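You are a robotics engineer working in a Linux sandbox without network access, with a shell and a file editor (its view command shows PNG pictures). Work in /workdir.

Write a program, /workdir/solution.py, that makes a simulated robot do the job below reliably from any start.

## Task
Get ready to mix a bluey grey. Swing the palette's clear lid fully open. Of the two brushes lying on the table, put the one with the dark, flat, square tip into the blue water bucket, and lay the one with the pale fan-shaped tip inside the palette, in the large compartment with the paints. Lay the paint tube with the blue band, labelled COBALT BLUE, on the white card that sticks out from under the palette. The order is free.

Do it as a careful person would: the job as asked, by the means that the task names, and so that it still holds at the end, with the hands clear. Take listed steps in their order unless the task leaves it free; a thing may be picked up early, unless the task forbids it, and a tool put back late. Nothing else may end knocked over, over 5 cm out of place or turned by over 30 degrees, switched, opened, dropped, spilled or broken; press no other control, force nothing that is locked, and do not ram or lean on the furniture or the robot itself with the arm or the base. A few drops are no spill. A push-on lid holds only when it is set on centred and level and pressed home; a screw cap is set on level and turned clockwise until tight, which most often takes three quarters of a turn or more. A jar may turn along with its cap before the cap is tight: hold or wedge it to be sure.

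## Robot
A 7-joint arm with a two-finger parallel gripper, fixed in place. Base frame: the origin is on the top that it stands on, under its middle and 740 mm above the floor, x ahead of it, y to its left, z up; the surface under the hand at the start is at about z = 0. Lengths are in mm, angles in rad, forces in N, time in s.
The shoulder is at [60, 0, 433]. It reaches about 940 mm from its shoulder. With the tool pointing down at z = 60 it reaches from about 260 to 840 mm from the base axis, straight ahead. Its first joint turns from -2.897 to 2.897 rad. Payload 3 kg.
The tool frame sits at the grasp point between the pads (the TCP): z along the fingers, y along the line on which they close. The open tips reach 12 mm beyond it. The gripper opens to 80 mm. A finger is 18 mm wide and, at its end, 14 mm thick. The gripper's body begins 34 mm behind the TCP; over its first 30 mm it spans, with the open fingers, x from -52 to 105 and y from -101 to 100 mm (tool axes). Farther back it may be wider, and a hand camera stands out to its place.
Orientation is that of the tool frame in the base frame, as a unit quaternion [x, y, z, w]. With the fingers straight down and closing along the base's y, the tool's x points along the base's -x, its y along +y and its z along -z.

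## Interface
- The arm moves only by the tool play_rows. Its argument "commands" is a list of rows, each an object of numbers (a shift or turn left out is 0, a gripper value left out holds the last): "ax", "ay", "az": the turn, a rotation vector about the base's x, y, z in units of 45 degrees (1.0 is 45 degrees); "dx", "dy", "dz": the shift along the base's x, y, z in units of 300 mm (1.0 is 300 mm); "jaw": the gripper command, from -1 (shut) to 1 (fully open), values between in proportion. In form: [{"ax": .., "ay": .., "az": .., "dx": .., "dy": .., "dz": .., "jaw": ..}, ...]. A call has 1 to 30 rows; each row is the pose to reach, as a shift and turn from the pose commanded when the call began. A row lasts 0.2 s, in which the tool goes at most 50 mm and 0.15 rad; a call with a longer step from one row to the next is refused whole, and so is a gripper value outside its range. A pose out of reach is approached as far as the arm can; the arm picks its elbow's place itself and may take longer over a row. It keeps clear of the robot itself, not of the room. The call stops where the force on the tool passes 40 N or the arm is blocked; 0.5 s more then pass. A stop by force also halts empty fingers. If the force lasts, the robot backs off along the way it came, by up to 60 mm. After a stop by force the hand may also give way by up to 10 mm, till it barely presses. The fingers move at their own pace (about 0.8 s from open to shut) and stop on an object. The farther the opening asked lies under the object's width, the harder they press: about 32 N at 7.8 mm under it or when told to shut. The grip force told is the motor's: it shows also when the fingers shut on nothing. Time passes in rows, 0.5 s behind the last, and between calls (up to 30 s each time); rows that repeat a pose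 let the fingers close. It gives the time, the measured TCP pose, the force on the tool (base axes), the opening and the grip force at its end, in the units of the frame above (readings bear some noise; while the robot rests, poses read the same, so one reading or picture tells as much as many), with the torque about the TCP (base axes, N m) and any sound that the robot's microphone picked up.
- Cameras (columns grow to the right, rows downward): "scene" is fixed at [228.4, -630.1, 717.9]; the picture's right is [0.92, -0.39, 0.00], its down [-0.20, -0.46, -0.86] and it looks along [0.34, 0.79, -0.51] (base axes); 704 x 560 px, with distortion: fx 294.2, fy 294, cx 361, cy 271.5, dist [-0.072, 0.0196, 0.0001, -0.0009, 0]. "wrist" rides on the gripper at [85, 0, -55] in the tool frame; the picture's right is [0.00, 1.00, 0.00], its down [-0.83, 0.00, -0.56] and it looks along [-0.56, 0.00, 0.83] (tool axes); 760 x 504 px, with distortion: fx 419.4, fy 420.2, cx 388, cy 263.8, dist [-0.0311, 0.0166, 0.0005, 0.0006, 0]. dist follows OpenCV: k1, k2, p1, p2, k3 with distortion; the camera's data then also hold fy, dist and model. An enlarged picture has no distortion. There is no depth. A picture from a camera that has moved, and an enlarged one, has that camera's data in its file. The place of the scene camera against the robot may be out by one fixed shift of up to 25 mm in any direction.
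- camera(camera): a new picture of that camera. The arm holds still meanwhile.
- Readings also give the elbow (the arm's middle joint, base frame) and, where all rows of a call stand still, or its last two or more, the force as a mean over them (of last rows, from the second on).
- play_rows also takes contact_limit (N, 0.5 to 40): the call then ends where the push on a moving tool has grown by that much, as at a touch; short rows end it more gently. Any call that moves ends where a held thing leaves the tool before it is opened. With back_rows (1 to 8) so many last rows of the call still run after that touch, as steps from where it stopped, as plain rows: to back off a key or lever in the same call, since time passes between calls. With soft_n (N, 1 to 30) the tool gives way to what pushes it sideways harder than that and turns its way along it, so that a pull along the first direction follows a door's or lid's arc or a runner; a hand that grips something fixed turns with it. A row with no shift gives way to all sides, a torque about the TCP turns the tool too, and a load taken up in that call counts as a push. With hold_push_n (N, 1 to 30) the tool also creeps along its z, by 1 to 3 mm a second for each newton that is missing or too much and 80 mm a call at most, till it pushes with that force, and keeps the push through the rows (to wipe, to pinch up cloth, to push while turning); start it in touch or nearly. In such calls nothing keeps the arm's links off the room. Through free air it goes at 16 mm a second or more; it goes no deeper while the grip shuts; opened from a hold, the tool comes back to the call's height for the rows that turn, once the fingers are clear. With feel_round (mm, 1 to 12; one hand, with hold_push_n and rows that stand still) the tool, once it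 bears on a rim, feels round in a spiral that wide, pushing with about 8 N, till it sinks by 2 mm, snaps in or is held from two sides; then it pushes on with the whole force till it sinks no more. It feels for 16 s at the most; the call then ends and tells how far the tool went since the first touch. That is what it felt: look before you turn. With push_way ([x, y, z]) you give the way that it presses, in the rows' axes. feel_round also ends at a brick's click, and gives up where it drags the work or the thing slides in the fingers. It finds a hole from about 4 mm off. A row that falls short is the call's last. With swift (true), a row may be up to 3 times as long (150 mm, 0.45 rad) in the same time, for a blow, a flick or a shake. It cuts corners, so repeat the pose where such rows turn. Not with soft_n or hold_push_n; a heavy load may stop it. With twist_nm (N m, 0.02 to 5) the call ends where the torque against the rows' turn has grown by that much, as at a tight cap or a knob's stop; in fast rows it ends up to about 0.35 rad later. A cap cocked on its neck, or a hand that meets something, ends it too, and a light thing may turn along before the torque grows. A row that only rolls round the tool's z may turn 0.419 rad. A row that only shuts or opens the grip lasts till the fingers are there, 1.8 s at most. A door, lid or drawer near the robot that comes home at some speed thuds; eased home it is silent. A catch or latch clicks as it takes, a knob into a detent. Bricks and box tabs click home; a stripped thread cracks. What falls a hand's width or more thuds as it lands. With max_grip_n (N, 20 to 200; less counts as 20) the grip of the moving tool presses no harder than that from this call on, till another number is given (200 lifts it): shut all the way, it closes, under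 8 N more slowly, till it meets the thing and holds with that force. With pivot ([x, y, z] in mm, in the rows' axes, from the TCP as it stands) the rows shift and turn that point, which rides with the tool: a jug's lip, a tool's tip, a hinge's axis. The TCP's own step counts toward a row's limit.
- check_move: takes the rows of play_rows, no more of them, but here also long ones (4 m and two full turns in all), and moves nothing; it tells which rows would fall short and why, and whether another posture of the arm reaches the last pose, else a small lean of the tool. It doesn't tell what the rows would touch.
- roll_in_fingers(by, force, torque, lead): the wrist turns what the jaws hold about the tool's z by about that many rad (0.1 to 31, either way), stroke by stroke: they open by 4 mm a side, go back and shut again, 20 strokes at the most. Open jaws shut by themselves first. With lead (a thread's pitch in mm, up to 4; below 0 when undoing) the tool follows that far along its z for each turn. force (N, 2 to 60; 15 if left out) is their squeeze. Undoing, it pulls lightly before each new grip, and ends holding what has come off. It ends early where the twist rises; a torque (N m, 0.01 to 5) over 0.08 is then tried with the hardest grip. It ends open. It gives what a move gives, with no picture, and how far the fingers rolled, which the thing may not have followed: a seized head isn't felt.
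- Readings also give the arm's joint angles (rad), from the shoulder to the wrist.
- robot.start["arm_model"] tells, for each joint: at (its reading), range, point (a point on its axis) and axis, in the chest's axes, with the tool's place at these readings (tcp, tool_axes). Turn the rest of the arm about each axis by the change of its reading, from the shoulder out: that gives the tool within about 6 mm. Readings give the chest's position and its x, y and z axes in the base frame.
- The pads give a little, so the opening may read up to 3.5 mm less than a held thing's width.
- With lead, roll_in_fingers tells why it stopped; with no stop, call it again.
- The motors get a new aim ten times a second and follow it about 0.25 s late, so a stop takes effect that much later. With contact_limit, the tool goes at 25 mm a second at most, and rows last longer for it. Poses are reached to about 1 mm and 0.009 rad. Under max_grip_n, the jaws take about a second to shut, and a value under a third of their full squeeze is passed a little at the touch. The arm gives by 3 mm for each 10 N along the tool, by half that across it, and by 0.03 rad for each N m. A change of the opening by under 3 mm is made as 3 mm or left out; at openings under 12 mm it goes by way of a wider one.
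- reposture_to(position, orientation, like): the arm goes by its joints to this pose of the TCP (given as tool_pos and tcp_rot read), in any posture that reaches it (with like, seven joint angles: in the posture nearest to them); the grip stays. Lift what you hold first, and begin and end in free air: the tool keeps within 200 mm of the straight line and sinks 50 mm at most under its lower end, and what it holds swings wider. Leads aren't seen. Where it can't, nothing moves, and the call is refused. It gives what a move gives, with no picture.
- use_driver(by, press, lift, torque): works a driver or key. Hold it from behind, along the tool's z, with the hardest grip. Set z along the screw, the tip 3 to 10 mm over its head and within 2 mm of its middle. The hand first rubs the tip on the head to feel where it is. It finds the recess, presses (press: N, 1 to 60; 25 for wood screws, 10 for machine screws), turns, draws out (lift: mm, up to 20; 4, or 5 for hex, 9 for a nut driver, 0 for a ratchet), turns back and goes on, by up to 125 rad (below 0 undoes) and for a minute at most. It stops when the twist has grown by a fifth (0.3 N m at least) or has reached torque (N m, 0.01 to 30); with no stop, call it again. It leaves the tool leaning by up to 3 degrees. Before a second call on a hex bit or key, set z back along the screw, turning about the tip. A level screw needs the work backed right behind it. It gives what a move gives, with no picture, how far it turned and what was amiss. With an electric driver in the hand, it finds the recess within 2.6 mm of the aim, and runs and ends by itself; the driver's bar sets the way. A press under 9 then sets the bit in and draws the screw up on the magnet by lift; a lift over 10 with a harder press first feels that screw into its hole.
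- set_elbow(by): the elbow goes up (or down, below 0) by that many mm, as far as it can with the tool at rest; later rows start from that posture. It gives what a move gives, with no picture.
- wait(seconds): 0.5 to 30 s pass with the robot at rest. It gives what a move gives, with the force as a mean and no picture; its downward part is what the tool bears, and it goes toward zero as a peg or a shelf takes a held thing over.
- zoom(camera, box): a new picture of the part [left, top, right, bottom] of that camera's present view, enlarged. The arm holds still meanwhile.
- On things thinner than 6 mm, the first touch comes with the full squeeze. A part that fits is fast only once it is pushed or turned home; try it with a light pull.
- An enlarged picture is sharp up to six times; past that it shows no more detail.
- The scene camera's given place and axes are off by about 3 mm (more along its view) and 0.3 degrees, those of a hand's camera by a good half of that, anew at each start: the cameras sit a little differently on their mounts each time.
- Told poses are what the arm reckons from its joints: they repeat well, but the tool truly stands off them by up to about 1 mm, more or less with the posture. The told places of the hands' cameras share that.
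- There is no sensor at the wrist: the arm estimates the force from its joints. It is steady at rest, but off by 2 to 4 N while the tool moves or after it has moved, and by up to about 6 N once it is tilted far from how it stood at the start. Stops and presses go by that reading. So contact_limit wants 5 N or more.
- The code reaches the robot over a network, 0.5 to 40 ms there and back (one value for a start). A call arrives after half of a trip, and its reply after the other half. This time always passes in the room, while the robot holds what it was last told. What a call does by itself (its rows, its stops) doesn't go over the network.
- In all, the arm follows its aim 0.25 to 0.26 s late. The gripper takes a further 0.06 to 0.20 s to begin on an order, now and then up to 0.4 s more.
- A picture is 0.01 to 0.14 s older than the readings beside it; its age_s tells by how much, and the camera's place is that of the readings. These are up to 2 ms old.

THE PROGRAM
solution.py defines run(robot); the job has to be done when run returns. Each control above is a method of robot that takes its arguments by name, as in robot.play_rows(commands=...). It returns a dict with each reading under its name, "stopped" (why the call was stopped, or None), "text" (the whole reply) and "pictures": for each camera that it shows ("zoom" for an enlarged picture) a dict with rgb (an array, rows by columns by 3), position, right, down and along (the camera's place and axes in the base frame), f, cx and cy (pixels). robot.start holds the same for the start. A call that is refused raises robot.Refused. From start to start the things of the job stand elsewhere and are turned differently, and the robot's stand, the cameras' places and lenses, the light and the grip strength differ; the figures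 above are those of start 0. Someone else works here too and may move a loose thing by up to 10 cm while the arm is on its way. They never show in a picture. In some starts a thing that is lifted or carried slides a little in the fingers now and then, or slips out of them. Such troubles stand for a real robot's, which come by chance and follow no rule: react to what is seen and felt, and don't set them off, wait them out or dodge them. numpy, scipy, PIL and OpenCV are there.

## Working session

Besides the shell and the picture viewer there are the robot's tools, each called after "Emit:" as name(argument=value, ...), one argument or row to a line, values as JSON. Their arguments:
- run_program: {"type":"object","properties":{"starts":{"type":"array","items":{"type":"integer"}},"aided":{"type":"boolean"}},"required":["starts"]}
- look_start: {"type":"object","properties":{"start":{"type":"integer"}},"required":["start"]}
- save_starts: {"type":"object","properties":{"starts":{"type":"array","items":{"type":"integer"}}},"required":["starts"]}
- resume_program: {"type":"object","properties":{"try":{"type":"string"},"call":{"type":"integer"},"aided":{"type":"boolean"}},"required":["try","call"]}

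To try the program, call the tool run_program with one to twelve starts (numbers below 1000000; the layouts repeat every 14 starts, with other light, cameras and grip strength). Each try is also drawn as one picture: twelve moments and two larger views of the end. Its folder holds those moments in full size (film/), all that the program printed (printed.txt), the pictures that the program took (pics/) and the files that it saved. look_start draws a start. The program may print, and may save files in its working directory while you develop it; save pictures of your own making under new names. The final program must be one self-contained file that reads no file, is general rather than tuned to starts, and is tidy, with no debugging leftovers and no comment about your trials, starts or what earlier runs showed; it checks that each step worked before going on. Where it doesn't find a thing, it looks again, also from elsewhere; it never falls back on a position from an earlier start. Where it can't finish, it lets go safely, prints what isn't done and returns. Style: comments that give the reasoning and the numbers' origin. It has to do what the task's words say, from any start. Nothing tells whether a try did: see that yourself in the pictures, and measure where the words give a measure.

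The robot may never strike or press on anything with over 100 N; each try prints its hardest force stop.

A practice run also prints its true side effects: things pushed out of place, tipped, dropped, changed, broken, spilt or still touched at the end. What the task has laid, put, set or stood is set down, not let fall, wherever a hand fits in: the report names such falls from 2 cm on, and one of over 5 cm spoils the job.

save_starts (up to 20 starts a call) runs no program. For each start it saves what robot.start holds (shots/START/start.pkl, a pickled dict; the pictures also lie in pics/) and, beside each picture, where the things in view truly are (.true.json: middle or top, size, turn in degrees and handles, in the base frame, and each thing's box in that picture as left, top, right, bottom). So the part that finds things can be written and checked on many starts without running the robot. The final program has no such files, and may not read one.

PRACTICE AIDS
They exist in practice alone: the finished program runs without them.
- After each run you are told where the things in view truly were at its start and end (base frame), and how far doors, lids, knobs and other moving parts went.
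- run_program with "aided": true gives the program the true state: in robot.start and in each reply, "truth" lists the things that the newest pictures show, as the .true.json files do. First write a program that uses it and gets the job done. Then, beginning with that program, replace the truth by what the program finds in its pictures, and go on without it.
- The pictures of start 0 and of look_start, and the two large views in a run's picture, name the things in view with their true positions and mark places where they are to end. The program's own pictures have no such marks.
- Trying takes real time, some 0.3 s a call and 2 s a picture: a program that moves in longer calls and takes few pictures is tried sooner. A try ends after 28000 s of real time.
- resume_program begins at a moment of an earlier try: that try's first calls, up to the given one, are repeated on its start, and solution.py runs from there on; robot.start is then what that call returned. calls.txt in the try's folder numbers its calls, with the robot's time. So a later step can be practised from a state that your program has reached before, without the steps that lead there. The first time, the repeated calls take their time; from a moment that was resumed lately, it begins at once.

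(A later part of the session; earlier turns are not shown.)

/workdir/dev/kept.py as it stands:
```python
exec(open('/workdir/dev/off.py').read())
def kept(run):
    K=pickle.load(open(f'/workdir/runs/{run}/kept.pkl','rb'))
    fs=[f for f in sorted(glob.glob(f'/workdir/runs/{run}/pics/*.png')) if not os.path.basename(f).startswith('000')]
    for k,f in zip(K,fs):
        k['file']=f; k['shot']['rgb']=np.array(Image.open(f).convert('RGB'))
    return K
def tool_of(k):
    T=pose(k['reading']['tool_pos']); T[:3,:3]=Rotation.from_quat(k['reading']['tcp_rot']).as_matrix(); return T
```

```bash
cd /workdir; cat dev/p7*.py
```

```text
# --------------------------------------------------------------------------------------
# Looking for things.
# --------------------------------------------------------------------------------------

class Thing:
    """One of the three things that are to be moved."""

    def __init__(self, name, outline, body, axis_z, opening, squeeze, widths):
        self.name, self.outline = name, outline
        self.body = np.array(body, float)      # balls (x, y, z, radius) in its own frame
        self.axis_z = axis_z                   # the height of its axis when it lies
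        self.opening, self.squeeze = opening, squeeze      # of the fingers that take it
        self.widths = widths                   # the least and greatest opening when it is held
        self.frame = None                      # where it was last seen or felt
        self.handled = False                   # whether the hand has had it

    def middle(self, frame):
        return apply(frame, self.body[:, :3].mean(axis=0))

    def balls(self, frame):
        return np.c_[apply(frame, self.body[:, :3]), self.body[:, 3]]


def brush_thing(name, outline, tip_radius):
    body = [(x, 0, 0, 3) for x in np.linspace(3, 170, 10)]
    body += [(190, y, 0, 3) for y in (3 - tip_radius, tip_radius - 3)] + [(197, 0, 0, 3)]
    return Thing(name, outline, body, BRUSH_AXIS_Z, opening=30, squeeze=200, widths=(2.5, 13))


def tube_thing():
    # A tube of paint is soft, so it gets the lightest grip that the hand has.
    body = [(x, 0, 0, 11) for x in (-28, -8, 12, 32)] + [(52, 0, -2, 9)]
    body += [(70, y, -6, 5) for y in (-14, 14)]
    return Thing("paint tube", TUBE, body, TUBE_AXIS_Z, opening=46, squeeze=20, widths=(15, 36))


# Directions from which the hand's camera may look: from above, or leaning by up to 50 degrees.
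SIDES = np.array([UP] + [UP * np.cos(lean) + heading(turn) * np.sin(lean)
                         for lean in rad([20, 35, 50]) for turn in rad(np.arange(0, 360, 45))])
CLOSE, FAR = 320.0, 480.0      # camera ranges: a brush is 10 and 7 pixels thick from there


class Survey:
    """Keeps track of where everything is, and moves the hand's camera to find out."""

    def __init__(self, arm, things):
        self.arm, self.planner, self.room = arm, arm.planner, arm.planner.room
        self.things = things
        self.first = [arm.masked(arm.robot.start["pictures"][name]) for name in ("wrist", "scene")]
        camera = pose(self.first[0].origin)
        camera[:3, :3] = self.first[0].axes.T
        self.mount = np.linalg.inv(arm.tool) @ camera
        self.card = self.tray = self.bucket = None
        self.lid_angle = 0.0        # as last seen
        self.lid_angles = [0.0]     # all at which the arm has to reckon with it
        self.last_close = None      # a close picture of the thing that was found last

    def look_at(self, point, distance=CLOSE, sides=SIDES, best_side=UP, best_right=(0, 0, 0)):
        """A picture of a point by the hand's camera, from the handiest of these sides."""
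        arm = self.arm
        sides = sides[~self.room.hides(point + distance * sides, point)]
        # The point is put 7 degrees above the picture's middle, away from the fingers.
        to_tool = pose(turn=(rad(-7), 0, 0)) @ np.linalg.inv(self.mount)
        views = [[aimed(point + distance * side, -side, heading(spin)) @ to_tool]
                 for side in sides for spin in rad(np.arange(0, 360, 45))]
        index, postures, cost = self.planner.follow(views, 0, arm.posture, arm.carried(), berth=35)
        if len(index):
            side = sides[index // 8]
            centres, radii = arm.kinematics.shape(postures[:, 0], np.zeros((0, 4)))
            along = np.clip(np.einsum("nbi,ni->nb", centres - point, side), 0, distance - 50)
            aside = np.linalg.norm(centres - point - along[..., None] * side[:, None], axis=2)
            cost += 3 * ((aside - radii).min(axis=1) < 30)          # the arm is in the way
            cost += 1.5 * np.arccos(np.clip(side @ best_side, -1, 1))
            cost -= 1.5 * (np.array(views)[index, 0] @ self.mount)[:, :3, 0] @ best_right
            cost += 0.3 * np.linalg.norm(postures[:, 0] - arm.posture, axis=1)
            arm.travel(postures[np.argmin(cost), 0])
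            return arm.picture("wrist")
        raise Setback("the camera can't get there")

    def views(self, points, distance):
        """Pictures of those of the points that the camera can get to."""
        for point in points:
            try:
                yield self.look_at(np.array(point, float), distance)
            except Setback as error:
                log('   no view', np.round(point), error)  #DEV
                continue

    # ---- The palette and the bucket ----

    def look_round(self):
        """The first pictures, then ones from all round. As long as the room is unknown, the hand
        stays high and near the robot's own axis, where nothing else can stand."""
        yield from self.first
        for turn in rad([0, -50, 50, -100, 100]):
            try:
                self.arm.travel(np.array([turn, -0.6, 0, 1.9, 0, 1.5, -0.8]))
            except Setback:
                continue
            yield self.arm.picture("wrist")
            yield self.arm.picture("scene")

    def set_palette(self):
        self.room.set_furniture(self.card)
        self.room.set_palette(self.tray, self.lid_angles)

    def set_bucket(self, frame):
        self.bucket = frame
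        self.room.set_bucket(frame[:3, 3])

    def find_furniture(self):
        """Finds the palette and the bucket roughly, which tells where the arm may go."""
        for picture in self.look_round():
            frame, match, _ = find_palette(picture)
            if match > 0.3:       # other things reach 0.15, a palette in full view 0.4 to 0.75
                self.card = self.tray = frame
                self.set_palette()
                break
        else:
            raise Setback("the palette was not found")
        frame, match, _ = max(map(find_bucket, self.first), key=lambda result: result[1])
        if match > BUCKET_MATCH:
            self.set_bucket(frame)

    def refit_palette(self, picture):
        """Fits the tray and the card anew where a close picture shows enough of them."""
        seen = False
        frame, match, in_view = TRAY.fit([picture], self.tray, level(6, 0.02), (7, 5, 4, 3, 2, 1.5))
        if in_view > 0.5 and match < 0.35 * in_view:       # it may have been moved
            frame, match, in_view = find_palette(picture, TRAY)
        if in_view > 0.5 and match > 0.35 * in_view:
            self.tray, seen = frame, True
        log('tray', round(match, 2), round(in_view, 2), off('palette', frame))  #DEV
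        frame, match, in_view = CARD.fit([picture], self.card, level(6, 0.02), (7, 5, 4, 3, 2, 1.5))
        if in_view > 0.85 and match > 0.6:
            self.card = frame
        log('card', round(match, 2), round(in_view, 2), off('palette', frame))  #DEV
        self.set_palette()
        return seen

    def examine_palette(self, best_right=(0, 0, 0)):
        """Looks closely where the tray and the card are."""
        front = self.tray[:3, 0]
        for best_side in (front + 2.5 * UP, front + self.tray[:3, 1] + UP, UP):
            picture = self.look_at(apply(self.tray, (0, -30, 215)), 420, SIDES, unit(best_side),
                                   best_right)
            if self.refit_palette(picture):
                return picture
        raise Setback("the palette can't be made out")

    def calibrate(self):
        """The camera sits a little askew on the hand, which shifts what it sees by up to 6 mm.
        That error turns with the camera, so two pictures taken the opposite way up reveal it."""
        places, effects, right = [], [], (0, 0, 0)
        for _ in range(2):
            picture = self.examine_palette(right)
            ray, right = picture.axes[2], -picture.axes[0]
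            places.append(self.tray[:2, 3])
            effects.append((picture.axes[:2] - np.outer(picture.axes[:2, 2], ray / ray[2]))[:, :2])
        shift = np.linalg.lstsq((effects[0] - effects[1]).T, places[1] - places[0], rcond=0.3)[0]
        log('calibrate', shift.round(1), np.linalg.svd(effects[0] - effects[1])[1].round(2))  #DEV
        if np.linalg.norm(effects[0] - effects[1]) > 1 and np.linalg.norm(shift) < 10:
            self.arm.camera_shift[:2] += shift
            picture.origin += shift @ picture.axes[:2]
            self.refit_palette(picture)

    def examine_lid(self):
        """Sets the lid's angle. Only a lid that stands up shows; one that doesn't is shut."""
        front, along = self.tray[:3, 0], self.tray[:3, 1]
        angles, self.lid_angle = rad(np.arange(60, 120)), 0.0
        for best_side in (front + UP, front + along + UP, front - along + UP):
            picture = self.look_at(apply(self.tray, (-70, 0, 270)), FAR, best_side=unit(best_side))
            self.refit_palette(picture)
            matches, in_view = LID.match([picture], [lid_frame(self.tray, a) for a in angles], 2)
            best = np.argmax(matches)
            log('lid seen', round(np.degrees(angles[best])), round(matches[best], 2), round(in_view[best], 2))  #DEV
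            if matches[best] > 0.25:        # a shut lid leaves up to 0.16 to chance
                self.lid_angle = LID_OPEN if angles[best] > LID_OPEN - rad(8) else angles[best]
                if self.lid_angle == LID_OPEN:
                    break
        self.lid_angles = [self.lid_angle] + [LID_OPEN]
        self.set_palette()

    def examine_bucket(self):
        def pictures():
            if self.bucket is not None:
                yield from self.views([self.bucket[:3, 3] + 150 * UP], FAR)
            frame, match, _ = find_bucket(self.arm.picture("scene"))
            if match > BUCKET_MATCH:
                self.set_bucket(frame)
                yield from self.views([self.bucket[:3, 3] + 150 * UP], FAR)
            yield from self.views(self.table_points(self.arm.tool[:3, 3]), FAR)

        for picture in pictures():
            frame, match, in_view = find_bucket(picture)
            log('bucket', round(match, 2), round(in_view, 2), off('bucket', frame))  #DEV
            if match > BUCKET_MATCH and in_view > 0.8:
                return self.set_bucket(frame)
        raise Setback("the bucket was not found")

    # ---- The brushes and the tube ----

    def table_points(self, near):
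        """Points all over the table, a picture's width apart, the nearest to this one first."""
        points = apply(self.card, [(x, y, 0) for x in (-180, 100, 370) for y in (-420, -100, 280)])
        points = points[self.room.distance(points, {"chest", "easel", "pedestal"}) > 0]
        return points[np.argsort(np.linalg.norm(points - near, axis=1))]

    def in_tray(self, points):
        """Whether all the points are within the walls of the large compartment."""
        x, y, z = apply(np.linalg.inv(self.tray), points).T
        return np.all((np.abs(x) < TRAY_X) & (y > -TRAY_Y) & (y < DIVIDER_Y)
                      & (z > CARD_Z - 8) & (z < TRAY_RIM_Z + 4))

    def may_be(self, thing, outline, frame):
        """Whether what was seen with this outline at this frame can be the thing."""
        middle = thing.middle(frame)
        x, y, z = apply(np.linalg.inv(self.tray), middle)
        if abs(x) < TRAY_X and DIVIDER_Y < y < TRAY_Y and z > CARD_Z:
            return False                    # two more brushes lie in the narrow compartment
        for other in self.things:
            # Bristles take on the colour of any paint they touch, so a brush in the palette is
            # known by the place where it was laid.
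            if (other.outline is not TUBE and outline is not TUBE and other.handled
                    and self.in_tray(other.middle(other.frame))
                    and np.linalg.norm(other.middle(other.frame) - middle) < 50):
                return other is thing
        return (outline is thing.outline
                and self.room.distance(middle, self.room.solids.keys() - {"lid"}) > -8)

    def glimpse(self, thing, picture):
        """Frames that the thing seems to have in one picture, if it lies on one of the tops."""
        results = []
        for top, solid in ((0, "table"), (CARD_Z + 8, "chest"), (PLATE[2][1], "plate")):
            guesses = (tube_guesses if thing.outline is TUBE else brush_guesses)(picture, top)
            guesses = np.reshape(guesses, (-1, 4, 4))
            middles = guesses[:, :3, 3] + guesses[:, :3, 0] * thing.body[:, 0].mean()
            guesses = guesses[self.room.distance(middles, {solid}) < 40]
            if thing.outline is TUBE:
                found = [(TUBE, *result[:2]) for result in TUBE.search(
                    [picture], guesses, level(6, 0.15), (7, 5, 3, 2, 1.5))]
            else:
                found = fit_brushes([picture], guesses, (6, 3, 0, 0, 0, 0.05))
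            results += [(match, frame) for outline, frame, match in found
                        if match > 0.35 and self.may_be(thing, outline, frame)
                        and not self.room.hides(picture.origin, thing.middle(frame) + 10 * UP)]
        return [frame for _, frame in sorted(results, key=lambda result: -result[0])]

    def examine(self, thing, rough):
        """The thing's frame from two close pictures of where it seems to be, or None.

        The pictures are taken from either side of its axis, so that they also tell its
        height and slope: a thing that was dropped may lie on or lean against anything.
        """
        middle, across = thing.middle(rough), unit(np.cross(UP, rough[:3, 0]))
        first = self.look_at(middle)
        apart = np.abs((SIDES - unit(first.origin - middle)) @ across) > 0.3
        pictures = [first, self.look_at(middle, sides=SIDES[apart])]
        if thing.outline is TUBE:
            guesses = [rough] + [guess for top in (0, rough[2, 3] - TUBE_AXIS_Z)
                                 for guess in tube_guesses(first, top)]
            found = [(TUBE, *result[:2]) for result in TUBE.search(
                pictures, guesses, (5, 5, 6, 0, 0.1, 0.12), (7, 5, 4, 3, 2, 1.5, 1.5))
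                if BAND.match(pictures, result[0], 2)[0] > 0.6]
        else:
            guesses = [rough, *brush_guesses(first, 0), *brush_guesses_between(*pictures)]
            found = fit_brushes(pictures, guesses, (6, 3, 5, 0, 0.05, 0.04))
        for outline, frame, match in found:
            # Among the paints, a brush stands out less than on the grey table.
            enough = 0.3 if self.in_tray(thing.middle(frame)) else 0.4
            if match > enough and self.may_be(thing, outline, frame):
                frame = aimed(frame[:3, 3], UP - frame[:3, 0] * frame[2, 0], frame[:3, 0])
                log('found', thing.name, round(match, 2), off(thing.name, frame))  #DEV
                if np.abs(thing.balls(frame)[:, 2] - thing.body[:, 2] - thing.axis_z).max() < 9:
                    # It lies on the table, whose height is known better than it can be seen.
                    flat = aimed(thing.middle(frame) * (1, 1, 0), UP, frame[:3, 0])
                    frame = flat @ pose((-thing.body[:, 0].mean(), 0, thing.axis_z))
                self.last_close = first
                return frame
        log('not found', thing.name, [(o is thing.outline, thing.middle(f).round(), float(round(m, 2))) for o, f, m in found], off(thing.name, rough))  #DEV
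        return None

    def leads(self, thing):
        """Rough frames for a thing: the last one known, then what more and more pictures show."""
        near, pictures = self.arm.tool[:3, 3], []
        if thing.frame is not None:
            yield thing.frame
            near = thing.middle(thing.frame)
            pictures = self.views([near], FAR)
        for picture in itertools.chain(pictures, map(self.arm.picture, ["scene"]),
                                       self.views(self.table_points(near), FAR),
                                       self.views([apply(self.card, (0, -30, CARD_Z))], FAR)):
            yield from self.glimpse(thing, picture)[:2]

    def find(self, thing, leads=None):
        """Sets the thing's frame; gives whether it was found."""
        tried = []
        for rough in self.leads(thing) if leads is None else leads:
            if all(np.linalg.norm(thing.middle(rough) - other) > 25 for other in tried):
                tried.append(thing.middle(rough))
                try:
                    frame = self.examine(thing, rough)
                except Setback:
                    continue
                if frame is not None:
                    thing.frame = frame
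                    return True
        return False

    def find_beside(self, thing, place):
        """Like find, but looks only round this place on the table."""
        pictures = itertools.chain(self.views([place + 60 * UP], FAR + 100),
                                   map(self.arm.picture, ["scene"]))
        return self.find(thing, (frame for picture in pictures
                                 for frame in self.glimpse(thing, picture)[:2]))
```

```bash
cd /workdir; cat dev/p8*.py
```

```text
# --------------------------------------------------------------------------------------
# Picking things up and setting them down.
# --------------------------------------------------------------------------------------

Grasp = namedtuple("Grasp", "tool cost")               # the tool's pose in the thing's frame
Plan = namedtuple("Plan", "cost index track posture")  # posture: for the track's first pose

TOUCH = 7.0       # N; the force reading wanders by up to 4.5 N while the arm moves
HOVER = 4.0       # mm; a track ends this far short of a top, and the rest is done by feel


def leaning(tilt, side):
    """The tool pointing down and tilted towards x, with its camera towards side * x."""
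    return aimed((0, 0, 0), (np.sin(tilt), 0, -np.cos(tilt)), (side, 0, 0))


def brush_grasp(at, degrees, side, cost):
    """Pads across the handle, with their lowest edge at this x and 1 mm over the table."""
    tool = leaning(rad(degrees), side)
    lowest = apply(tool, (-side * np.sign(degrees) * FINGER_HALF, 0, TIP))
    return Grasp(shifted(tool, (at, 0, 1 - BRUSH_AXIS_Z) - lowest), cost)


# The fan brush is to stay level, so it is best taken where it balances, 112 mm from its end.
# A tool that leans has its camera best on the upper side, from where the brush can be seen.
FAN_GRASPS = [brush_grasp(at, tilt, side, abs(at - 112) / 50 + abs(tilt) / 25 + 0.4 * (side < 0)
                          + (tilt * side < 0))
              for at in (112, 90, 132, 60, 160, 25) for tilt in (0, 20, -20, 35, -35, 48, -48)
              for side in (1, -1)]
# The flat brush is to hang into a bucket that is narrower than the hand, so it is best taken by
# its end and with the tool leaning along it.
FLAT_GRASPS = [brush_grasp(at, tilt, side, (at - 20) / 25 + cost) for at in (20, 40, 65)
               for tilt, side, cost in ((35, 1, 0), (46, 1, 0.3), (20, 1, 0.4), (28, -1, 0.6),
                                        (20, -1, 0.9), (0, 1, 1.2), (0, -1, 1.4))]
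# The tube is taken just behind its band, where it is still round and near its balance.
TUBE_GRASPS = [Grasp(shifted(leaning(rad(tilt), side), (at, 0, 3 + abs(tilt) / 12)),
                     abs(at - 6) / 25 + abs(tilt) / 25)
               for at in (6, 16, 26, -6) for tilt in (0, 15, -15, 28, -28, 42, -42)
               for side in (1, -1)]


class Handling:
    def __init__(self, arm, survey):
        self.arm, self.survey = arm, survey
        self.planner, self.room = arm.planner, arm.planner.room
        self.held, self.hold = None, None      # the thing in the hand, and its pose in the tool

    def plans(self, tracks, costs, carried, key=-1, **options):
        """The best plan for each track that can be followed, the cheapest first."""
        index, postures, cost = self.planner.follow(tracks, key, self.arm.posture, carried, **options)
        cost = cost + np.array(costs)[index]
        cost += 0.15 * np.linalg.norm(postures[:, 0] - self.arm.posture, axis=1)
        best = {}
        for n in np.argsort(cost):
            best.setdefault(index[n], Plan(cost[n], index[n], tracks[index[n]], postures[n, 0]))
        return list(best.values())

    def openness(self, points):
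        """How far points on the table are from whatever the hand's body could meet over them."""
        x, y, _ = np.moveaxis(apply(np.linalg.inv(self.survey.card), points), -1, 0)
        walls = self.room.distance(points * (1, 1, 0) + 90 * UP, self.room.standing())
        return np.minimum(walls, 2 * np.minimum(TABLE_FRONT - x, TABLE_END - y))

    def risk(self, tools):
        """A thing is best carried low and over the open table, where a fall does no harm."""
        points = tools[:, :3, 3]
        return 3 * ramp(-self.openness(points), -130, 0) + points[:, 2] / 200

    # ---- Picking up ----

    def pick_plans(self, thing, frame, grasps):
        """Plans to take a thing that lies at frame. It is lifted straight up or, if something
        overhangs it, is first drawn out along its own length; the hand comes the same way."""
        tracks, costs, owners = [], [], []
        for out in (0, 70, -70, 140, -140):
            draw = out * unit(frame[:3, 0] * (1, 1, 0))
            steps = [draw + 110 * UP, draw + 55 * UP, draw + 10 * UP, draw / 2 + 7 * UP, HOVER * UP]
            balls = thing.balls(frame)
            swept = balls[:, :3] + np.linspace(steps[:-1], steps[1:], 4)[..., None, :]
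            if np.min(self.room.distance(swept) - balls[:, 3]) < -3:
                continue
            for number, grasp in enumerate(grasps):
                tracks.append([shifted(frame @ grasp.tool, step) for step in steps])
                costs.append(grasp.cost + abs(out) / 70 + self.in_the_way(thing, frame @ grasp.tool))
                owners.append(number)
            if out == 0:
                break
        return [plan._replace(index=owners[plan.index])
                for plan in self.plans(tracks, costs, hand_balls(thing.opening))]

    def in_the_way(self, thing, tool):
        """A cost for small things that lie where the open fingers would come down."""
        spots = apply(tool, [(x, side * (thing.opening / 2 + y), TIP)
                             for x in (-9, 0, 9) for y in (2, 9, 16) for side in (1, -1)])
        picture = self.survey.last_close
        pixels = picture.project(spots[None])
        seen = picture.shows(pixels) > 0
        # White things are more than twice as light as the table.
        pale = picture.read(LIGHT, pixels) > np.median(picture.maps[LIGHT][::8, ::8]) + 1.2
        other = picture.read(CRIMSON, pixels) + picture.read(BLUE, pixels) > 0.6
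        return 3.0 * np.any(seen & (pale | other))

    def touch_down(self, tool, depth):
        """Lowers the tool to depth mm under this pose, or till it touches something.
        Gives how far over the pose it has ended."""
        self.arm.glide([shifted(tool, -depth * UP)], step=3, contact_limit=TOUCH)
        return self.arm.tool[2, 3] - tool[2, 3]

    def pick(self, thing, grasp, plan):
        arm, tool = self.arm, thing.frame @ grasp.tool
        arm.set_opening(thing.opening)
        arm.travel(plan.posture)
        arm.glide(plan.track[:2])
        if arm.glide(plan.track[2:], step=5, contact_limit=TOUCH + 3):
            raise Setback("the fingers met something on the way down")
        # A brush is so thin that the fingertips must be within a millimetre of the table, which
        # is closer than the arm knows its own height. So they feel for it, then rise off it.
        thin = thing.outline is not TUBE
        over = self.touch_down(tool, 3.5 * thin)
        if over > 3:
            raise Setback("the fingers came down on something")
        if thin:
            arm.glide([shifted(tool, (over + 1) * UP)], step=3)
        self.confirm(thing)
        arm.set_opening(0, max_grip_n=thing.squeeze)
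        if arm.reading["grip_force"] < 8:
            arm.set_opening(0)
        log('shut', thing.name, round(over, 1), arm.width, arm.reading['grip_force'])  #DEV
        if not thing.widths[0] < arm.width < thing.widths[1]:
            raise Setback("the fingers did not get hold of it")
        self.held, arm.least_width, thing.handled = thing, thing.widths[0], True
        self.hold = np.linalg.inv(grasp.tool)
        arm.load = thing.balls(self.hold)
        arm.glide(plan.track[:1:-1], step=6)
        arm.glide(plan.track[1::-1], step=20)

    def confirm(self, thing):
        """Makes sure that the thing has not been moved while the hand came down."""
        picture, frame = self.arm.picture("wrist"), thing.frame
        if abs(unit(self.arm.tool[:3, 3] - picture.origin) @ frame[:3, 0]) > 0.92:
            return      # seen end-on it shows no outline; the opening will tell whether it is held
        slides = np.arange(-96, 97, 6)
        matches, in_view = np.array([
            thing.outline.match([picture], [frame @ pose((slide, aside, 0)) for slide in slides], 3)
            for aside in (-4, -2, 0, 2, 4)]).max(axis=0)
        here = np.abs(slides) <= 6
        log('confirm', matches[here].max().round(2), in_view[here].max().round(2), matches.max().round(2), slides[np.argmax(matches)], off(thing.name, thing.frame))  #DEV
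        if matches[here].max() < max(0.25 * in_view[here].max(), matches.max() - 0.2):
            raise Setback("it no longer lay between the fingers")

    # ---- Setting down ----

    def lay_plans(self, thing, hold, frames, costs):
        """Plans to lower a thing, held like this, onto one of the frames."""
        tracks = [[shifted(frame @ np.linalg.inv(hold), height * UP) for height in (100, 45, HOVER)]
                  for frame in frames]
        carried = np.vstack([hand_balls(thing.widths[1] - 3), thing.balls(hold)])
        return self.plans(tracks, costs, carried, berth=0.5)

    def put(self, planning, goal_moved=lambda: False):
        """Carries the held thing to the place that planning(hold) finds, and lets go there."""
        arm, thing = self.arm, self.held
        for last_try in (False, False, True):
            plans = planning(self.hold)
            if not plans:
                raise Setback("there is no way to set it down there")
            arm.travel(plans[0].posture, self.risk)
            if last_try or not goal_moved():
                break
        track = plans[0].track
        stopped = arm.glide(track[:-1], step=12, contact_limit=TOUCH + 5)
        rest = shifted(track[-1], -HOVER * UP)
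        # An end that hangs low touches first; a firmer push then levels the thing in the pads.
        for limit in () if stopped else (TOUCH, TOUCH + 5):
            if arm.tool[2, 3] - rest[2, 3] > 5:
                arm.glide([rest], step=5, contact_limit=limit)
        log('lowered', round(arm.tool[2, 3] - rest[2, 3], 1), off(thing.name, arm.tool @ self.hold))  #DEV
        if arm.tool[2, 3] - rest[2, 3] > 15:
            arm.glide(track[:1])
            raise Setback("something is in the way where it should go")
        self.let_go()
        arm.glide(track[-2::-1], step=15)

    def let_go(self):
        """Opens only a little, as there may be walls beside the fingers."""
        arm, thing = self.arm, self.held
        thing.frame = arm.tool @ self.hold
        self.held = arm.load = None
        arm.set_opening(arm.width + (7 if thing.outline is TUBE else 14))
        arm.wait(0.7)

    def free_frames(self, thing):
        """Ways for a thing to lie on the open table, away from walls and from the other things."""
        frames = turned_about(apply(self.survey.card, [(x, y, thing.axis_z) for x in (280, 390)
                                                       for y in (-300, -150, 0, 150)]),
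                              thing.body[:, :3].mean(axis=0) * (1, 0, 0), 12)
        points = np.array([thing.balls(frame)[:, :3] for frame in frames])
        room = self.openness(points).min(axis=1)
        for other in self.survey.things:
            if other is not thing and other.frame is not None:
                apart = points[:, :, None] - other.balls(other.frame)[:, :3]
                room = np.minimum(room, np.linalg.norm(apart, axis=3).min(axis=(1, 2)))
        return frames[room > 60]

    def put_aside(self):
        """Lays the held thing on the open table, as near as can be."""
        frames = self.free_frames(self.held)
        costs = np.linalg.norm(frames[:, :3, 3] - self.arm.tool[:3, 3], axis=1) / 200
        self.put(lambda hold: self.lay_plans(self.held, hold, frames, costs))

    def shift_to_handy_place(self, thing, grasps, wanted):
        """Takes the thing as best it can, and lays it where a wanted grasp becomes possible."""
        frames = self.free_frames(thing)
        tracks = [[shifted(frame @ grasp.tool, height * UP) for height in (110, HOVER)]
                  for frame in frames for grasp in wanted]
        costs = np.full(len(frames), np.inf)
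        for plan in self.plans(tracks, [grasp.cost for grasp in wanted] * len(frames),
                               hand_balls(thing.opening), berth=2.5)[::-1]:
            costs[plan.index // len(wanted)] = plan.cost
        costs += np.linalg.norm(frames[:, :3, 3] - thing.frame[:3, 3], axis=1) / 300
        frames, costs = frames[costs < np.inf], costs[costs < np.inf]
        for plan in self.pick_plans(thing, thing.frame, grasps)[:6]:
            grasp = grasps[plan.index]
            if self.lay_plans(thing, np.linalg.inv(grasp.tool), frames, costs):
                self.pick(thing, grasp, plan)
                self.put(lambda hold: self.lay_plans(thing, hold, frames, costs))
                return True
        return False

    # ---- Getting at a thing that lies close to a wall ----

    def drag_clear(self, thing):
        """The hand is 200 mm wide along its jaws, but thin across them. So the shut fingers can
        go behind a thing that lies along a wall, or at least on top of it, and draw it out."""
        arm, balls = self.arm, thing.balls(thing.frame)
        tracks, costs = [], []
        for part, turn in itertools.product((0.5, 0.3, 0.7, 0.1), (90, -90, 60, -60, 120, -120)):
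            *point, radius = balls[int(part * (len(balls) - 2))]
            way = heading(bearing(thing.frame[:3, 0]) + rad(turn))
            gain = np.diff(np.minimum(self.openness(point + np.outer((0, 70), way)), 150))[0]
            swept = balls[:, :3] + np.linspace(0, 70, 5)[1:, None, None] * way + 5 * UP
            if gain < 15 or np.min(self.room.distance(swept, self.room.standing())) < 0:
                continue
            for degrees, side, on_top in itertools.product((0, 20, 35, 48), (1, -1), (False, True)):
                tilt = rad(degrees)
                tool = pose(turn=UP * bearing(-way)) @ leaning(tilt, side)
                # Where the fingertips' front edge goes: the leaning fingers overhang it.
                edge_at = (point - 2 * way + radius * UP if on_top else
                           point - (radius + 6 + 2 * radius * np.tan(tilt)) * way
                           + (2.5 - thing.axis_z) * UP)
                tool[:3, 3] = edge_at - apply(tool, (-side * FINGER_HALF, 0, TIP))
                back = -tool[:3, 2]
                tracks.append([shifted(tool, step) for step in (
                    70 * back + 40 * UP, 35 * back, 3 * UP, 70 * way + 3 * UP, 70 * way + 80 * UP)])
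                costs.append(3 * abs(part - 0.5) + abs(abs(turn) - 90) / 40 + degrees / 40
                             + 3 * on_top - gain / 30)
        plans = self.plans(tracks, costs, hand_balls(0), key=2)
        if not plans:
            raise Setback("the hand can't get at it")
        track = plans[0].track
        arm.set_opening(0)
        arm.travel(plans[0].posture)
        arm.glide(track[:2])
        over = self.touch_down(shifted(track[2], -3 * UP), 1)
        log('drag', round(plans[0].cost, 2), track[2][:3, 3].round(), track[2][:3, 2].round(2), round(over, 1))  #DEV
        if over < 10:
            arm.glide([shifted(track[3], (min(over, 0.5) - 3) * UP)], step=6, contact_limit=TOUCH + 5)
            thing.frame = shifted(thing.frame, 0.8 * (arm.tool - track[2])[:3, 3] * (1, 1, 0))
            arm.glide(track[4:])

    def back_off(self):
        """After a setback: opens the empty fingers, and rises or backs out of any tight place."""
        arm = self.arm
        if arm.load is None:
            if self.held is not None:       # it has fallen, most likely straight down
                self.held.frame = arm.tool @ self.hold
                self.held.frame = aimed(self.held.frame[:3, 3] * (1, 1, 0) + self.held.axis_z * UP,
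                                        UP, self.held.frame[:3, 0])
                self.held = None
            elif arm.width > 1:
                arm.set_opening(max(arm.width, min(arm.width + 10, 44)))
        if self.planner.clearance(arm.posture, arm.carried())[0] < 25:
            ways = [UP, -arm.tool[:3, 2], *(unit(side + (0, 0, 0.2)) for side in SIDES[-8:])]
            tracks = [[shifted(arm.tool, length * way) for length in (20, 45, 70)] for way in ways]
            postures = np.tile(arm.posture, (3 * len(ways), 1))
            postures, arrived = arm.kinematics.solve(np.reshape(tracks, (-1, 4, 4)), postures)
            gaps = np.where(arrived, self.planner.clearance(postures, arm.carried()), -1000)
            merit = np.minimum(gaps, 30).reshape(-1, 3).sum(axis=1) + 10 * np.array(ways)[:, 2]
            arm.glide(tracks[np.argmax(merit)], step=10, contact_limit=15)
```

```bash
cd /workdir; cat dev/p9*.py; cat dev/t_plan.py dev/lg.sh dev/pic.py dev/ed.py
```

```text
# --------------------------------------------------------------------------------------
# The job.
# --------------------------------------------------------------------------------------

TRIES = 8         # for each part of the job; a drag or a change of grasp takes up one too
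REGRASP_GAIN = 2.5      # in the plans' costs: as much as letting go 30 mm deeper in the bucket


class Job:
    def __init__(self, robot):
        self.arm = Arm(robot)
        self.tube = tube_thing()
        self.fan, self.flat = brush_thing("fan brush", FAN, 18), brush_thing("flat brush", FLAT, 9)
        self.survey = Survey(self.arm, [self.tube, self.fan, self.flat])
        self.handling = Handling(self.arm, self.survey)
        self.room = self.arm.planner.room
        self.bucket_in_scene = NOTHING

    # Each of the following steps looks first. It gives True if it finds its part done;
    # otherwise it does what it can, and is called again to see what came of that.

    def prepare(self):
        survey = self.survey
        if survey.card is None:
            survey.find_furniture()
        survey.calibrate()
        if survey.bucket is None:
            survey.examine_bucket()
        for thing in survey.things:
            thing.frame = next((frame for picture in survey.first
                                for frame in survey.glimpse(thing, picture)), None)
            log('rough', thing.name, off(thing.name, thing.frame))  #DEV
        return True

    # ---- The lid ----

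    def lid_track(self, yaw, slide):
        """The shut fingers go under the tab, lift it, and push it over the top."""
        tray = self.survey.tray
        # They point 15 degrees down, so that the hand clears the card, with the camera up.
        tool = tray @ pose(turn=-UP * yaw) @ leaning(rad(-75), -1)
        tool[:3, 3] = 0
        corner = -14 * np.sign(np.round(tool[:3, 1] @ tray[:3, 0], 3))     # the leading one
        hook = apply(tool, (FINGER_HALF, corner, TIP))
        # The lid's angle, and the fingertips' upper edge from and over the hinge. That edge
        # only ever moves away from the hinge: the other way it would catch on the skirt, and
        # the tray slides at a push too light to be felt. Past 85 degrees the lid falls open.
        stations = [(0, 275, 17), (0, 225, 17), (3, 225, 23), (14, 227, 24), (26, 229, 25),
                    (38, 231, 26), (50, 232, 26), (62, 233, 26), (72, 234, 26), (82, 235, 26),
                    (92, 235, 26)]
        track = [shifted(tool, apply(lid_frame(tray, rad(angle)), (
            out, -10 * np.sign(yaw) + slide * ramp(angle, 26, 74), over)) - hook)
            for angle, out, over in stations]
        return track + [shifted(track[-1], 70 * tray[:3, 0])]

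    def open_lid(self):
        arm, survey = self.arm, self.survey
        if LID_OPEN in survey.lid_angles:
            survey.examine_lid()
            if survey.lid_angle == LID_OPEN:
                return True
        ways = [(yaw, slide) for yaw in (0, 15, -15, 30, -30, 40) for slide in (0, -40, 40)]
        plans = self.handling.plans([self.lid_track(rad(yaw), slide) for yaw, slide in ways],
                                    [abs(yaw) / 40 + abs(slide) / 200 for yaw, slide in ways],
                                    hand_balls(0), key=1, ignore=("lid", "tray"))
        if not plans:
            raise Setback("the lid's tab is out of reach")
        track = plans[0].track
        log('lid', ways[plans[0].index], round(plans[0].cost, 2))  #DEV
        arm.set_opening(0)
        arm.travel(plans[0].posture)
        arm.glide(track[:1])
        if arm.glide(track[1:2], step=5, contact_limit=TOUCH + 1):
            arm.glide(track[:1], step=10)
            raise Setback("the fingers did not get under the tab")
        survey.lid_angles = [0.0, LID_OPEN]
        survey.set_palette()
        arm.glide(track[2:3], step=2)          # slowly, lest a catch makes the lid jump
        arm.glide(track[3:9], step=14)
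        arm.glide(track[9:11], step=5)         # slowly, so that it tips over without a swing
        arm.wait(1)
        arm.glide(track[11:])
        return False

    # ---- Bringing a thing to its place ----

    def bring(self, thing, grasps, planning, goal_moved):
        """Takes a thing with the grasp that best suits both ends of its way, and sets it down.

        planning(hold) gives the plans for setting it down. If a much better grasp could be had
        elsewhere, the thing is first laid there; if none can be had, it is dragged out.
        """
        handling = self.handling

        @functools.cache
        def setting_cost(index):
            plans = planning(np.linalg.inv(grasps[index].tool))
            return plans[0].cost if plans else np.inf

        best, least = None, np.inf
        for pick in handling.pick_plans(thing, thing.frame, grasps)[:8]:
            if pick.cost + 1 < least and pick.cost + setting_cost(pick.index) < least:
                best, least = pick, pick.cost + setting_cost(pick.index)
        log('bring', thing.name, best and (best.index, round(best.cost, 2), round(least - best.cost, 2)))  #DEV
        if best is None or not thing.handled:
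            limit = setting_cost(best.index) - REGRASP_GAIN if best else np.inf
            favourites = np.argsort([grasp.cost for grasp in grasps])[:4]
            wanted = [grasps[n] for n in favourites if limit > 0 and setting_cost(n) < limit]
            any_grasps = TUBE_GRASPS if thing is self.tube else FAN_GRASPS
            if wanted and handling.shift_to_handy_place(thing, any_grasps, wanted):
                return
            if best is None and not wanted:
                raise Lost("its place is out of reach")
            if best is None:
                return handling.drag_clear(thing)
        handling.pick(thing, grasps[best.index], best)
        handling.put(planning, goal_moved)

    def palette_moved(self):
        before = self.survey.tray
        self.survey.refit_palette(self.arm.picture("wrist"))
        if np.abs(self.survey.tray - before).max() > 6:
            return True
        self.survey.tray = before       # the same within the camera's errors
        self.survey.set_palette()
        return False

    def locate(self, thing):
        if not self.survey.find(thing):
            raise Lost("it was not found")

    # ---- The tube ----

    def tube_plans(self, hold):
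        # The free strip of the card is 70 mm wide. The tube goes 43 mm from the tray, which
        # leaves the opened fingers 3 mm, and its crimp 8 mm to the card's edge.
        card = self.survey.card
        frames, costs = [], []
        for y, cost in ((CARD_Y[0] + 27, 0), (CARD_Y[0] + 22, 1), (CARD_Y[1] - 27, 2)):
            for x, turn in itertools.product((10, 40, -20), (0, np.pi)):
                frames.append(card @ pose((x, y, CARD_Z + TUBE_AXIS_Z + 1), UP * turn)
                              @ pose((-20, 0, 0)))
                costs.append(cost + abs(x - 10) / 100)
        return self.handling.lay_plans(self.tube, hold, frames, costs)

    def lay_tube(self):
        self.locate(self.tube)
        x, y, z = apply(np.linalg.inv(self.survey.card), self.tube.middle(self.tube.frame))
        beside = np.abs(apply(np.linalg.inv(self.survey.tray), self.tube.frame[:3, 3]))
        if (CARD_X[0] + 30 < x < CARD_X[1] - 30 and CARD_Y[0] + 10 < y < CARD_Y[1] - 10
                and abs(z - CARD_Z - TUBE_AXIS_Z) < 14
                and (beside[0] > TRAY_X + 8 or beside[1] > TRAY_Y + 8)):
            return True
        self.bring(self.tube, TUBE_GRASPS, self.tube_plans, self.palette_moved)
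        return False

    # ---- The fan brush ----

    def fan_plans(self, hold):
        # The large compartment is 260 mm long but only as wide as the brush is long. The ways to
        # lie: where the tip is, where it points and a cost. The first keep it out of the paint.
        ways = [(-8, 92, 90, 0), (-8, 92, 105, 0.5), (-62, -116, -120, 0.8),
                (10, 80, 90, 1.5), (10, -120, -90, 1.5), (40, 80, 90, 2), (40, -120, -90, 2),
                (52, 70, 65, 2), (52, -110, -65, 2)]
        frames = [self.survey.tray @ pose((x, y, PAINT_Z + 1), UP * rad(turn)) @ pose((-BRUSH, 0, 0))
                  for x, y, turn, _ in ways]
        return self.handling.lay_plans(self.fan, hold, frames, [way[3] for way in ways])

    def lay_fan(self):
        if self.survey.lid_angle < LID_OPEN:
            raise Lost("the lid is not open")
        self.locate(self.fan)
        if self.survey.in_tray(self.fan.balls(self.fan.frame)[:, :3]):
            return True
        self.bring(self.fan, FAN_GRASPS, self.fan_plans, self.palette_moved)
        return False

    # ---- The flat brush ----

    def dip_track(self, tool, hold, centring):
        """The way down into the bucket. A brush held by its end may have sagged between the pads,
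        so the mouth is entered in a place that takes in the tip at any sag of up to 40 degrees.
        From there on the bucket's wall guides it."""
        tip = apply(hold, (BRUSH, 0, 0))
        tips = apply(tool, [apply(pose(turn=(0, -np.sign(tip[0]) * sag, 0)), tip)
                            for sag in rad([0, 18, 40])])
        aside = centring * (self.survey.bucket[:3, 3] - tips[1]) * (1, 1, 0)
        high = BUCKET_HEIGHT + 30 - tips[:, 2].min()
        low = max(BUCKET_HEIGHT - 10 - tips[:, 2].max(), 30)
        return ([shifted(tool, aside + up * UP) for up in (high, (high + low) / 2)]
                + [shifted(tool, HOVER * UP + part * (aside + (low - HOVER) * UP))
                   for part in (1, 0.7, 0.4, 0.18, 0)])

    def flat_plans(self, hold):
        """The hand is wider than the bucket's mouth, so only part of it dips in. Of many random
        poses of the brush, those are kept in which it all fits, with the tip near the bottom."""
        random, count = np.random.default_rng(0), 12000
        gap = 8 + 100 * random.random(count) ** 2
        lean, turn, roll, around = (random.random((4, count)).T * (0.8, 7, 7, 7)).T
        brushes = np.tile(np.eye(4), (count, 1, 1))
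        brushes[:, :3, :3] = Rotation.from_euler("ZYX", np.c_[turn, np.pi / 2 - lean, roll]).as_matrix()
        off_centre = 65 * np.sqrt(random.random(count))
        tips = np.c_[off_centre * np.cos(around), off_centre * np.sin(around), BUCKET_FLOOR_Z + gap]
        brushes[:, :3, 3] = self.survey.bucket[:3, 3] + tips - BRUSH * brushes[:, :3, 0]
        tools = brushes @ np.linalg.inv(hold)
        # The brush may lie a few degrees off in the pads, so its tip needs more room.
        brush = self.flat.balls(hold)
        brush[:, 3] += self.flat.body[:, 0] / 25
        carried = np.vstack([hand_balls(20), brush])
        stretch = np.linalg.norm(tools[:, :3, 3] - 210 * tools[:, :3, 2]
                                 - self.arm.kinematics.shoulder, axis=1)
        costs = gap / 12 + np.maximum(0, stretch - 680) / 60
        chosen = np.nonzero(stretch < 800)[0]
        points = carried[:, :3] @ tools[chosen, :3, :3].transpose(0, 2, 1) + tools[chosen, None, :3, 3]
        gaps = self.room.distance(points, {"bucket", "chest", "easel"}) - carried[:, 3]
        chosen = chosen[gaps.min(axis=1) > 8]
        chosen = chosen[np.argsort(costs[chosen])]
        for batch, centring in itertools.product((chosen[:80], chosen[80::4][:120]), (1, 0.4)):
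            tracks = [self.dip_track(tools[n], hold, centring) for n in batch]
            plans = self.handling.plans(tracks, costs[batch] + 1 - centring, carried,
                                        ignore=("table",), berth=6)
            if plans:
                log('   dip gap', round(gap[batch[plans[0].index]]), 'lean', round(np.degrees(lean[batch[plans[0].index]])), centring, round(plans[0].cost, 2))  #DEV
                return plans
        return []

    def bucket_moved(self):
        """The hand's camera can't see the bucket from over it, but the scene camera can. Its place
        is not known well enough to aim by, but two of its pictures show any change."""
        before, self.bucket_in_scene = self.bucket_in_scene, find_bucket(self.arm.picture("scene"))
        (old, old_match, _), (new, new_match, _) = before, self.bucket_in_scene
        log('bucket again', round(old_match, 2), round(new_match, 2), old is not None and new is not None and (new - old)[:2, 3].round())  #DEV
        if old_match < BUCKET_MATCH or (new_match > 0 and np.linalg.norm(new - old) < 20):
            return False
        self.survey.examine_bucket()
        return True

    def dip_flat(self):
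        survey, flat = self.survey, self.flat
        if flat.handled and np.linalg.norm(
                (flat.middle(flat.frame) - survey.bucket[:3, 3])[:2]) < BUCKET_RIM:
            # It left the fingers there. The water is too murky to show it, so it is looked
            # for round about: if it lies nowhere else, it has gone in.
            if not survey.find_beside(flat, survey.bucket[:3, 3]):
                return True
        survey.examine_bucket()
        self.locate(flat)
        self.bucket_in_scene = find_bucket(self.arm.picture("scene"))
        self.bring(flat, FLAT_GRASPS, self.flat_plans, self.bucket_moved)
        return False

    # ---- All of it ----

    def attempt(self, step):
        """Repeats a step till it finds its part done. Gives None then, else what went wrong."""
        trouble = "it did not stay"
        for _ in range(TRIES):
            try:
                if step():
                    return None
            except Lost as error:
                log('LOST', step.__name__, error)  #DEV
                return str(error)
            except Setback as error:
                log('SETBACK', step.__name__, error)  #DEV
                trouble = str(error)
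                self.recover()
        return trouble

    def recover(self):
        """Gets the hand clear and empty."""
        for _ in range(3):
            try:
                self.handling.back_off()
                if self.handling.held is not None:
                    self.handling.put_aside()
                return
            except Setback:
                continue


def run(robot):
    job = Job(robot)
    trace(job.arm, robot.start)  #DEV
    trouble = job.attempt(job.prepare)
    if trouble:
        print("Nothing is done:", trouble)
        return
    for step, part in ((job.open_lid, "opening the lid"),
                       (job.lay_tube, "laying the tube on the card"),
                       (job.lay_fan, "laying the fan brush in the palette"),
                       (job.dip_flat, "putting the flat brush into the bucket")):
        trouble = job.attempt(step)
        if trouble:
            print(f"Not done: {part}, as {trouble}.")
exec(open('/workdir/dev/off.py').read())
class R:
    def __init__(s,st): s.start=st
def job_for(i):
    st=start(i); T=truth(i); j=Job(R(st)); S=j.survey; S.card=S.tray=tframe(T['palette']); S.set_palette(); S.set_bucket(tframe(T['water bucket'])); S.last_close=S.first[0]
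    for th,n in ((j.tube,'paint tube'),(j.fan,'fan stippler brush'),(j.flat,'flat brush')): th.frame=tframe(T[n]); th.frame[2,3]=th.axis_z
    return j
if __name__=='__main__':
  for i in range(14):
    j=job_for(i); H=j.handling; t0=time.time(); H.in_the_way=lambda *a:0
    ways = [(yaw, slide) for yaw in (0, 15, -15, 30, -30, 40) for slide in (0, -40, 40)]
    pl=H.plans([j.lid_track(rad(y),s) for y,s in ways],[abs(y)/40+abs(s)/200 for y,s in ways],hand_balls(0),key=1,ignore=('lid','tray'))
    s=f'{i} lid {ways[pl[0].index] if pl else None}'
    j.survey.lid_angle=LID_OPEN; j.survey.lid_angles=[LID_OPEN]; j.survey.set_palette()
    for th,G,P in ((j.tube,TUBE_GRASPS,j.tube_plans),(j.fan,FAN_GRASPS,j.fan_plans),(j.flat,FLAT_GRASPS,j.flat_plans)):
        picks=H.pick_plans(th,th.frame,G); s+=f' | {th.name[:4]} {len(picks)}'
        for p in picks[:2]:
            q=P(np.linalg.inv(G[p.index].tool)); s+=f' [{p.index}:{p.cost:.1f}+{q[0].cost if q else np.nan:.1f}]'
    print(s,open('tmp/log.txt').read().split('\n')[-2][-32:],f'{time.time()-t0:.1f}s')
#!/bin/bash
# lg.sh run [grep -v pattern]
sed -E 's/np.float64\(([-0-9.]*)\)/\1/g; s/np.int64\(([-0-9.]*)\)/\1/g; s/ +/ /g; s/\[ /[/g' /workdir/runs/$1/log.txt | grep -Ev "${2:-^$}" | cut -c1-${3:-150}
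# pic.py scale cols run:time[:k] ... -> tmp/m.png (pictures taken at those times)
exec(open('/workdir/dev/kept.py').read())
ims=[]
for a in sys.argv[3:]:
    r,t,*n=a.split(':'); K=[k for k in kept(r) if abs(k['time']-float(t))<0.15]
    ims+=[k['shot']['rgb'] for k in (K if not n else [K[int(n[0])]])]
sheet(ims,int(sys.argv[2]),float(sys.argv[1]))
def sub(f,a,b,n=1):
    p='/workdir/dev/'+f; s=open(p).read(); assert s.count(a)==n,(f,a[:60],s.count(a)); open(p,'w').write(s.replace(a,b))
def cut(f,a,b,new):
    """replace from the start of a up to the start of b"""
    p='/workdir/dev/'+f; s=open(p).read(); i=s.index(a); j=s.index(b,i+1) if b else len(s); open(p,'w').write(s[:i]+new+s[j:])
```

```bash
cd /workdir; ls runs | tail -8; cat tmp/x.py; for r in runs/021*; do cut -c1-700 $r/printed.txt | head -30; done; cat dev/layouts.py; cat dev/off.py
```

```text
019_start6
020_start10
020_start12
020_start13
020_start7
020_start8
020_start9
021_start13

def run(robot):
    r=robot.start
    print(r['tool_pos'], r['joint angles'])
    for dz in (-20,-20):
        r=robot.play_rows(commands=[dict(dz=dz/300),dict(dz=2*dz/300)]); print(r['text'][:700]); print({k:v for k,v in r.items() if k not in KNOWN})
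    r=robot.check_move(commands=[dict(dz=-.2),dict(dz=.1)]); print(r)
    r=robot.check_move(commands=[dict(dz=.1)]); print(r)
    r=robot.play_rows(commands=[dict(dz=0.)]); print(r['text'][:400])
[269.4, 21.1, 123.1] [0.99, 0.286, -0.447, 2.934, 1.97, 0.134, -1.48]
time: 108.0
tool_pos: [269.5, 21.2, 116.9]
tcp_rot: [-0.034, 0.999, 0.001, -0.001]
force: [1.3, 1.0, 0.8]
torque: [-0.03, -0.23, 0.18]
gripper_width: 30.0
grip_force: 0.0
joint angles: [0.998, 0.323, -0.454, 2.916, 2.012, 0.157, -1.518]
elbow: [183.0, 124.0, 708.8]
out of reach, approached as far as the arm can: row 1 (row 1: the arm would meet the robot's body; short by 14.0 mm and 0.0 rad)
joints allow a turn about the tool's z of: [0.0, 0.0]
chest position: [-0.0, -0.1, 433.0]
chest axes: [[1.0, 0.0, 0.0], [0.0, 1.0, 0.0], [0.0, 0.0, 1.0]]
{'out of reach, approached as far as the arm can': "row 1 (row 1: the arm would meet the robot's body; short by 14.0 mm and 0.0 rad)", "joints allow a turn about the tool's z of": [0.0, 0.0]}
time: 108.8
tool_pos: [269.5, 21.2, 116.9]
tcp_rot: [-0.034, 0.999, 0.001, -0.001]
force: [1.1, 1.1, 0.6]
torque: [-0.04, -0.25, 0.18]
gripper_width: 30.0
grip_force: 0.0
joint angles: [0.998, 0.323, -0.454, 2.916, 2.011, 0.157, -1.518]
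elbow: [183.0, 124.0, 708.8]
out of reach, approached as far as the arm can: row 1 (row 1: the arm would meet the robot's body; short by 20.0 mm and 0.0 rad)
joints allow a turn about the tool's z of: [0.0, 0.0]
chest position: [-0.0, -0.1, 433.0]
chest axes: [[1.0, 0.0, 0.0], [0.0, 1.0, 0.0], [0.0, 0.0, 1.0]]
{'out of reach, approached as far as the arm can': "row 1 (row 1: the arm would meet the robot's body; short by 20.0 mm and 0.0 rad)", "joints allow a turn about the tool's z of": [0.0, 0.0]}
{'stopped': None, 'text': "would fall short: row 1, 2 (row 1: the arm would meet the robot's body; short by 60.0 mm and 0.0 rad; another posture of the arm reaches the last pose)", 'would fall short': "row 1, 2 (row 1: the arm would meet the robot's body; short by 60.0 mm and 0.0 rad; another posture of the arm reaches the last pose)", 'pictures': {}}
import json,pickle,numpy as np
def layout(i):
    seen={}
    for cam in ['scene','wrist']:
        for t in json.load(open(f'/workdir/shots/{i}/pics/000_{cam}.true.json'))['things']:
            if t['name']=='palette' and 'top' not in t: continue
            seen[t['name']]=t
    return pickle.load(open(f'/workdir/shots/{i}/start.pkl','rb')),seen
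import sys,os,glob,json,pickle,time
sys.path.insert(0,'/workdir/dev')
os.chdir('/workdir/tmp')
for f in ['head','trace','p0_things','p1_geometry','p2_model','p3_room','p4_arm','p5_picture','p6_find','p7_survey','p8_handling','p9_job']:
    if os.path.exists(f'/workdir/dev/{f}.py'): exec(compile(open(f'/workdir/dev/{f}.py').read(),f,'exec'))
os.chdir('/workdir')
import vis
from PIL import Image
np.set_printoptions(suppress=True,precision=2,linewidth=170)
def start(i): return pickle.load(open(f'/workdir/shots/{i}/start.pkl','rb'))
def truth(i):
    seen={}
    for j in (i%14,i%14+14,i%14+28):
      for cam in ['scene','wrist']:
        for t in json.load(open(f'/workdir/shots/{j}/pics/000_{cam}.true.json'))['things']:
            if t['name']=='palette' and 'top' not in t: continue
            if t['name']=='paint tube' and t['yaw'] not in (-135,-180,-90,180): continue
            seen.setdefault(t['name'],t)
    return seen
def tframe(t):
    n=t['name']
    if n=='palette': return pose([*(t.get('top') or t['centre'])[:2],0],UP*rad(t['yaw']-.3))
    if n=='water bucket': return pose([*t['centre'][:2],0])
    if n=='paint tube': a=rad(t['yaw']+90); return pose(np.array(t['centre'])-23*heading(a)+4*UP,UP*a)
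    a=rad(t['yaw']); return pose(np.array(t['centre'])-100*heading(a),UP*a)
def err(F,T,mid=(0,0,0)):
    D=np.linalg.inv(T)@F; return np.r_[apply(D,mid)-mid,np.degrees(bearing(D[:3,0]))].round(1)
def draw(shot,pic,outline,frame,im=None,col=(255,255,0)):
    im=shot['rgb'].copy() if im is None else im
    R=outline._facing(frame[None],pic.origin)[0]
    for p in pic.project(outline.points@R.T+frame[:3,3]): cv2.circle(im,(int(p[0]*4),int(p[1]*4)),5,col,-1,cv2.LINE_AA,2)
    return im
def sheet(ims,cols,scale,out='tmp/m.png'):
    ims=[cv2.resize(i,None,fx=scale,fy=scale,interpolation=cv2.INTER_AREA if scale<1 else cv2.INTER_CUBIC) for i in ims]; H=max(i.shape[0] for i in ims); W=max(i.shape[1] for i in ims)
    o=np.zeros((H*((len(ims)+cols-1)//cols),W*cols,3),np.uint8)
    for k,i in enumerate(ims): o[k//cols*H:k//cols*H+i.shape[0],k%cols*W:k%cols*W+i.shape[1]]=i
    Image.fromarray(o).save(out)
```

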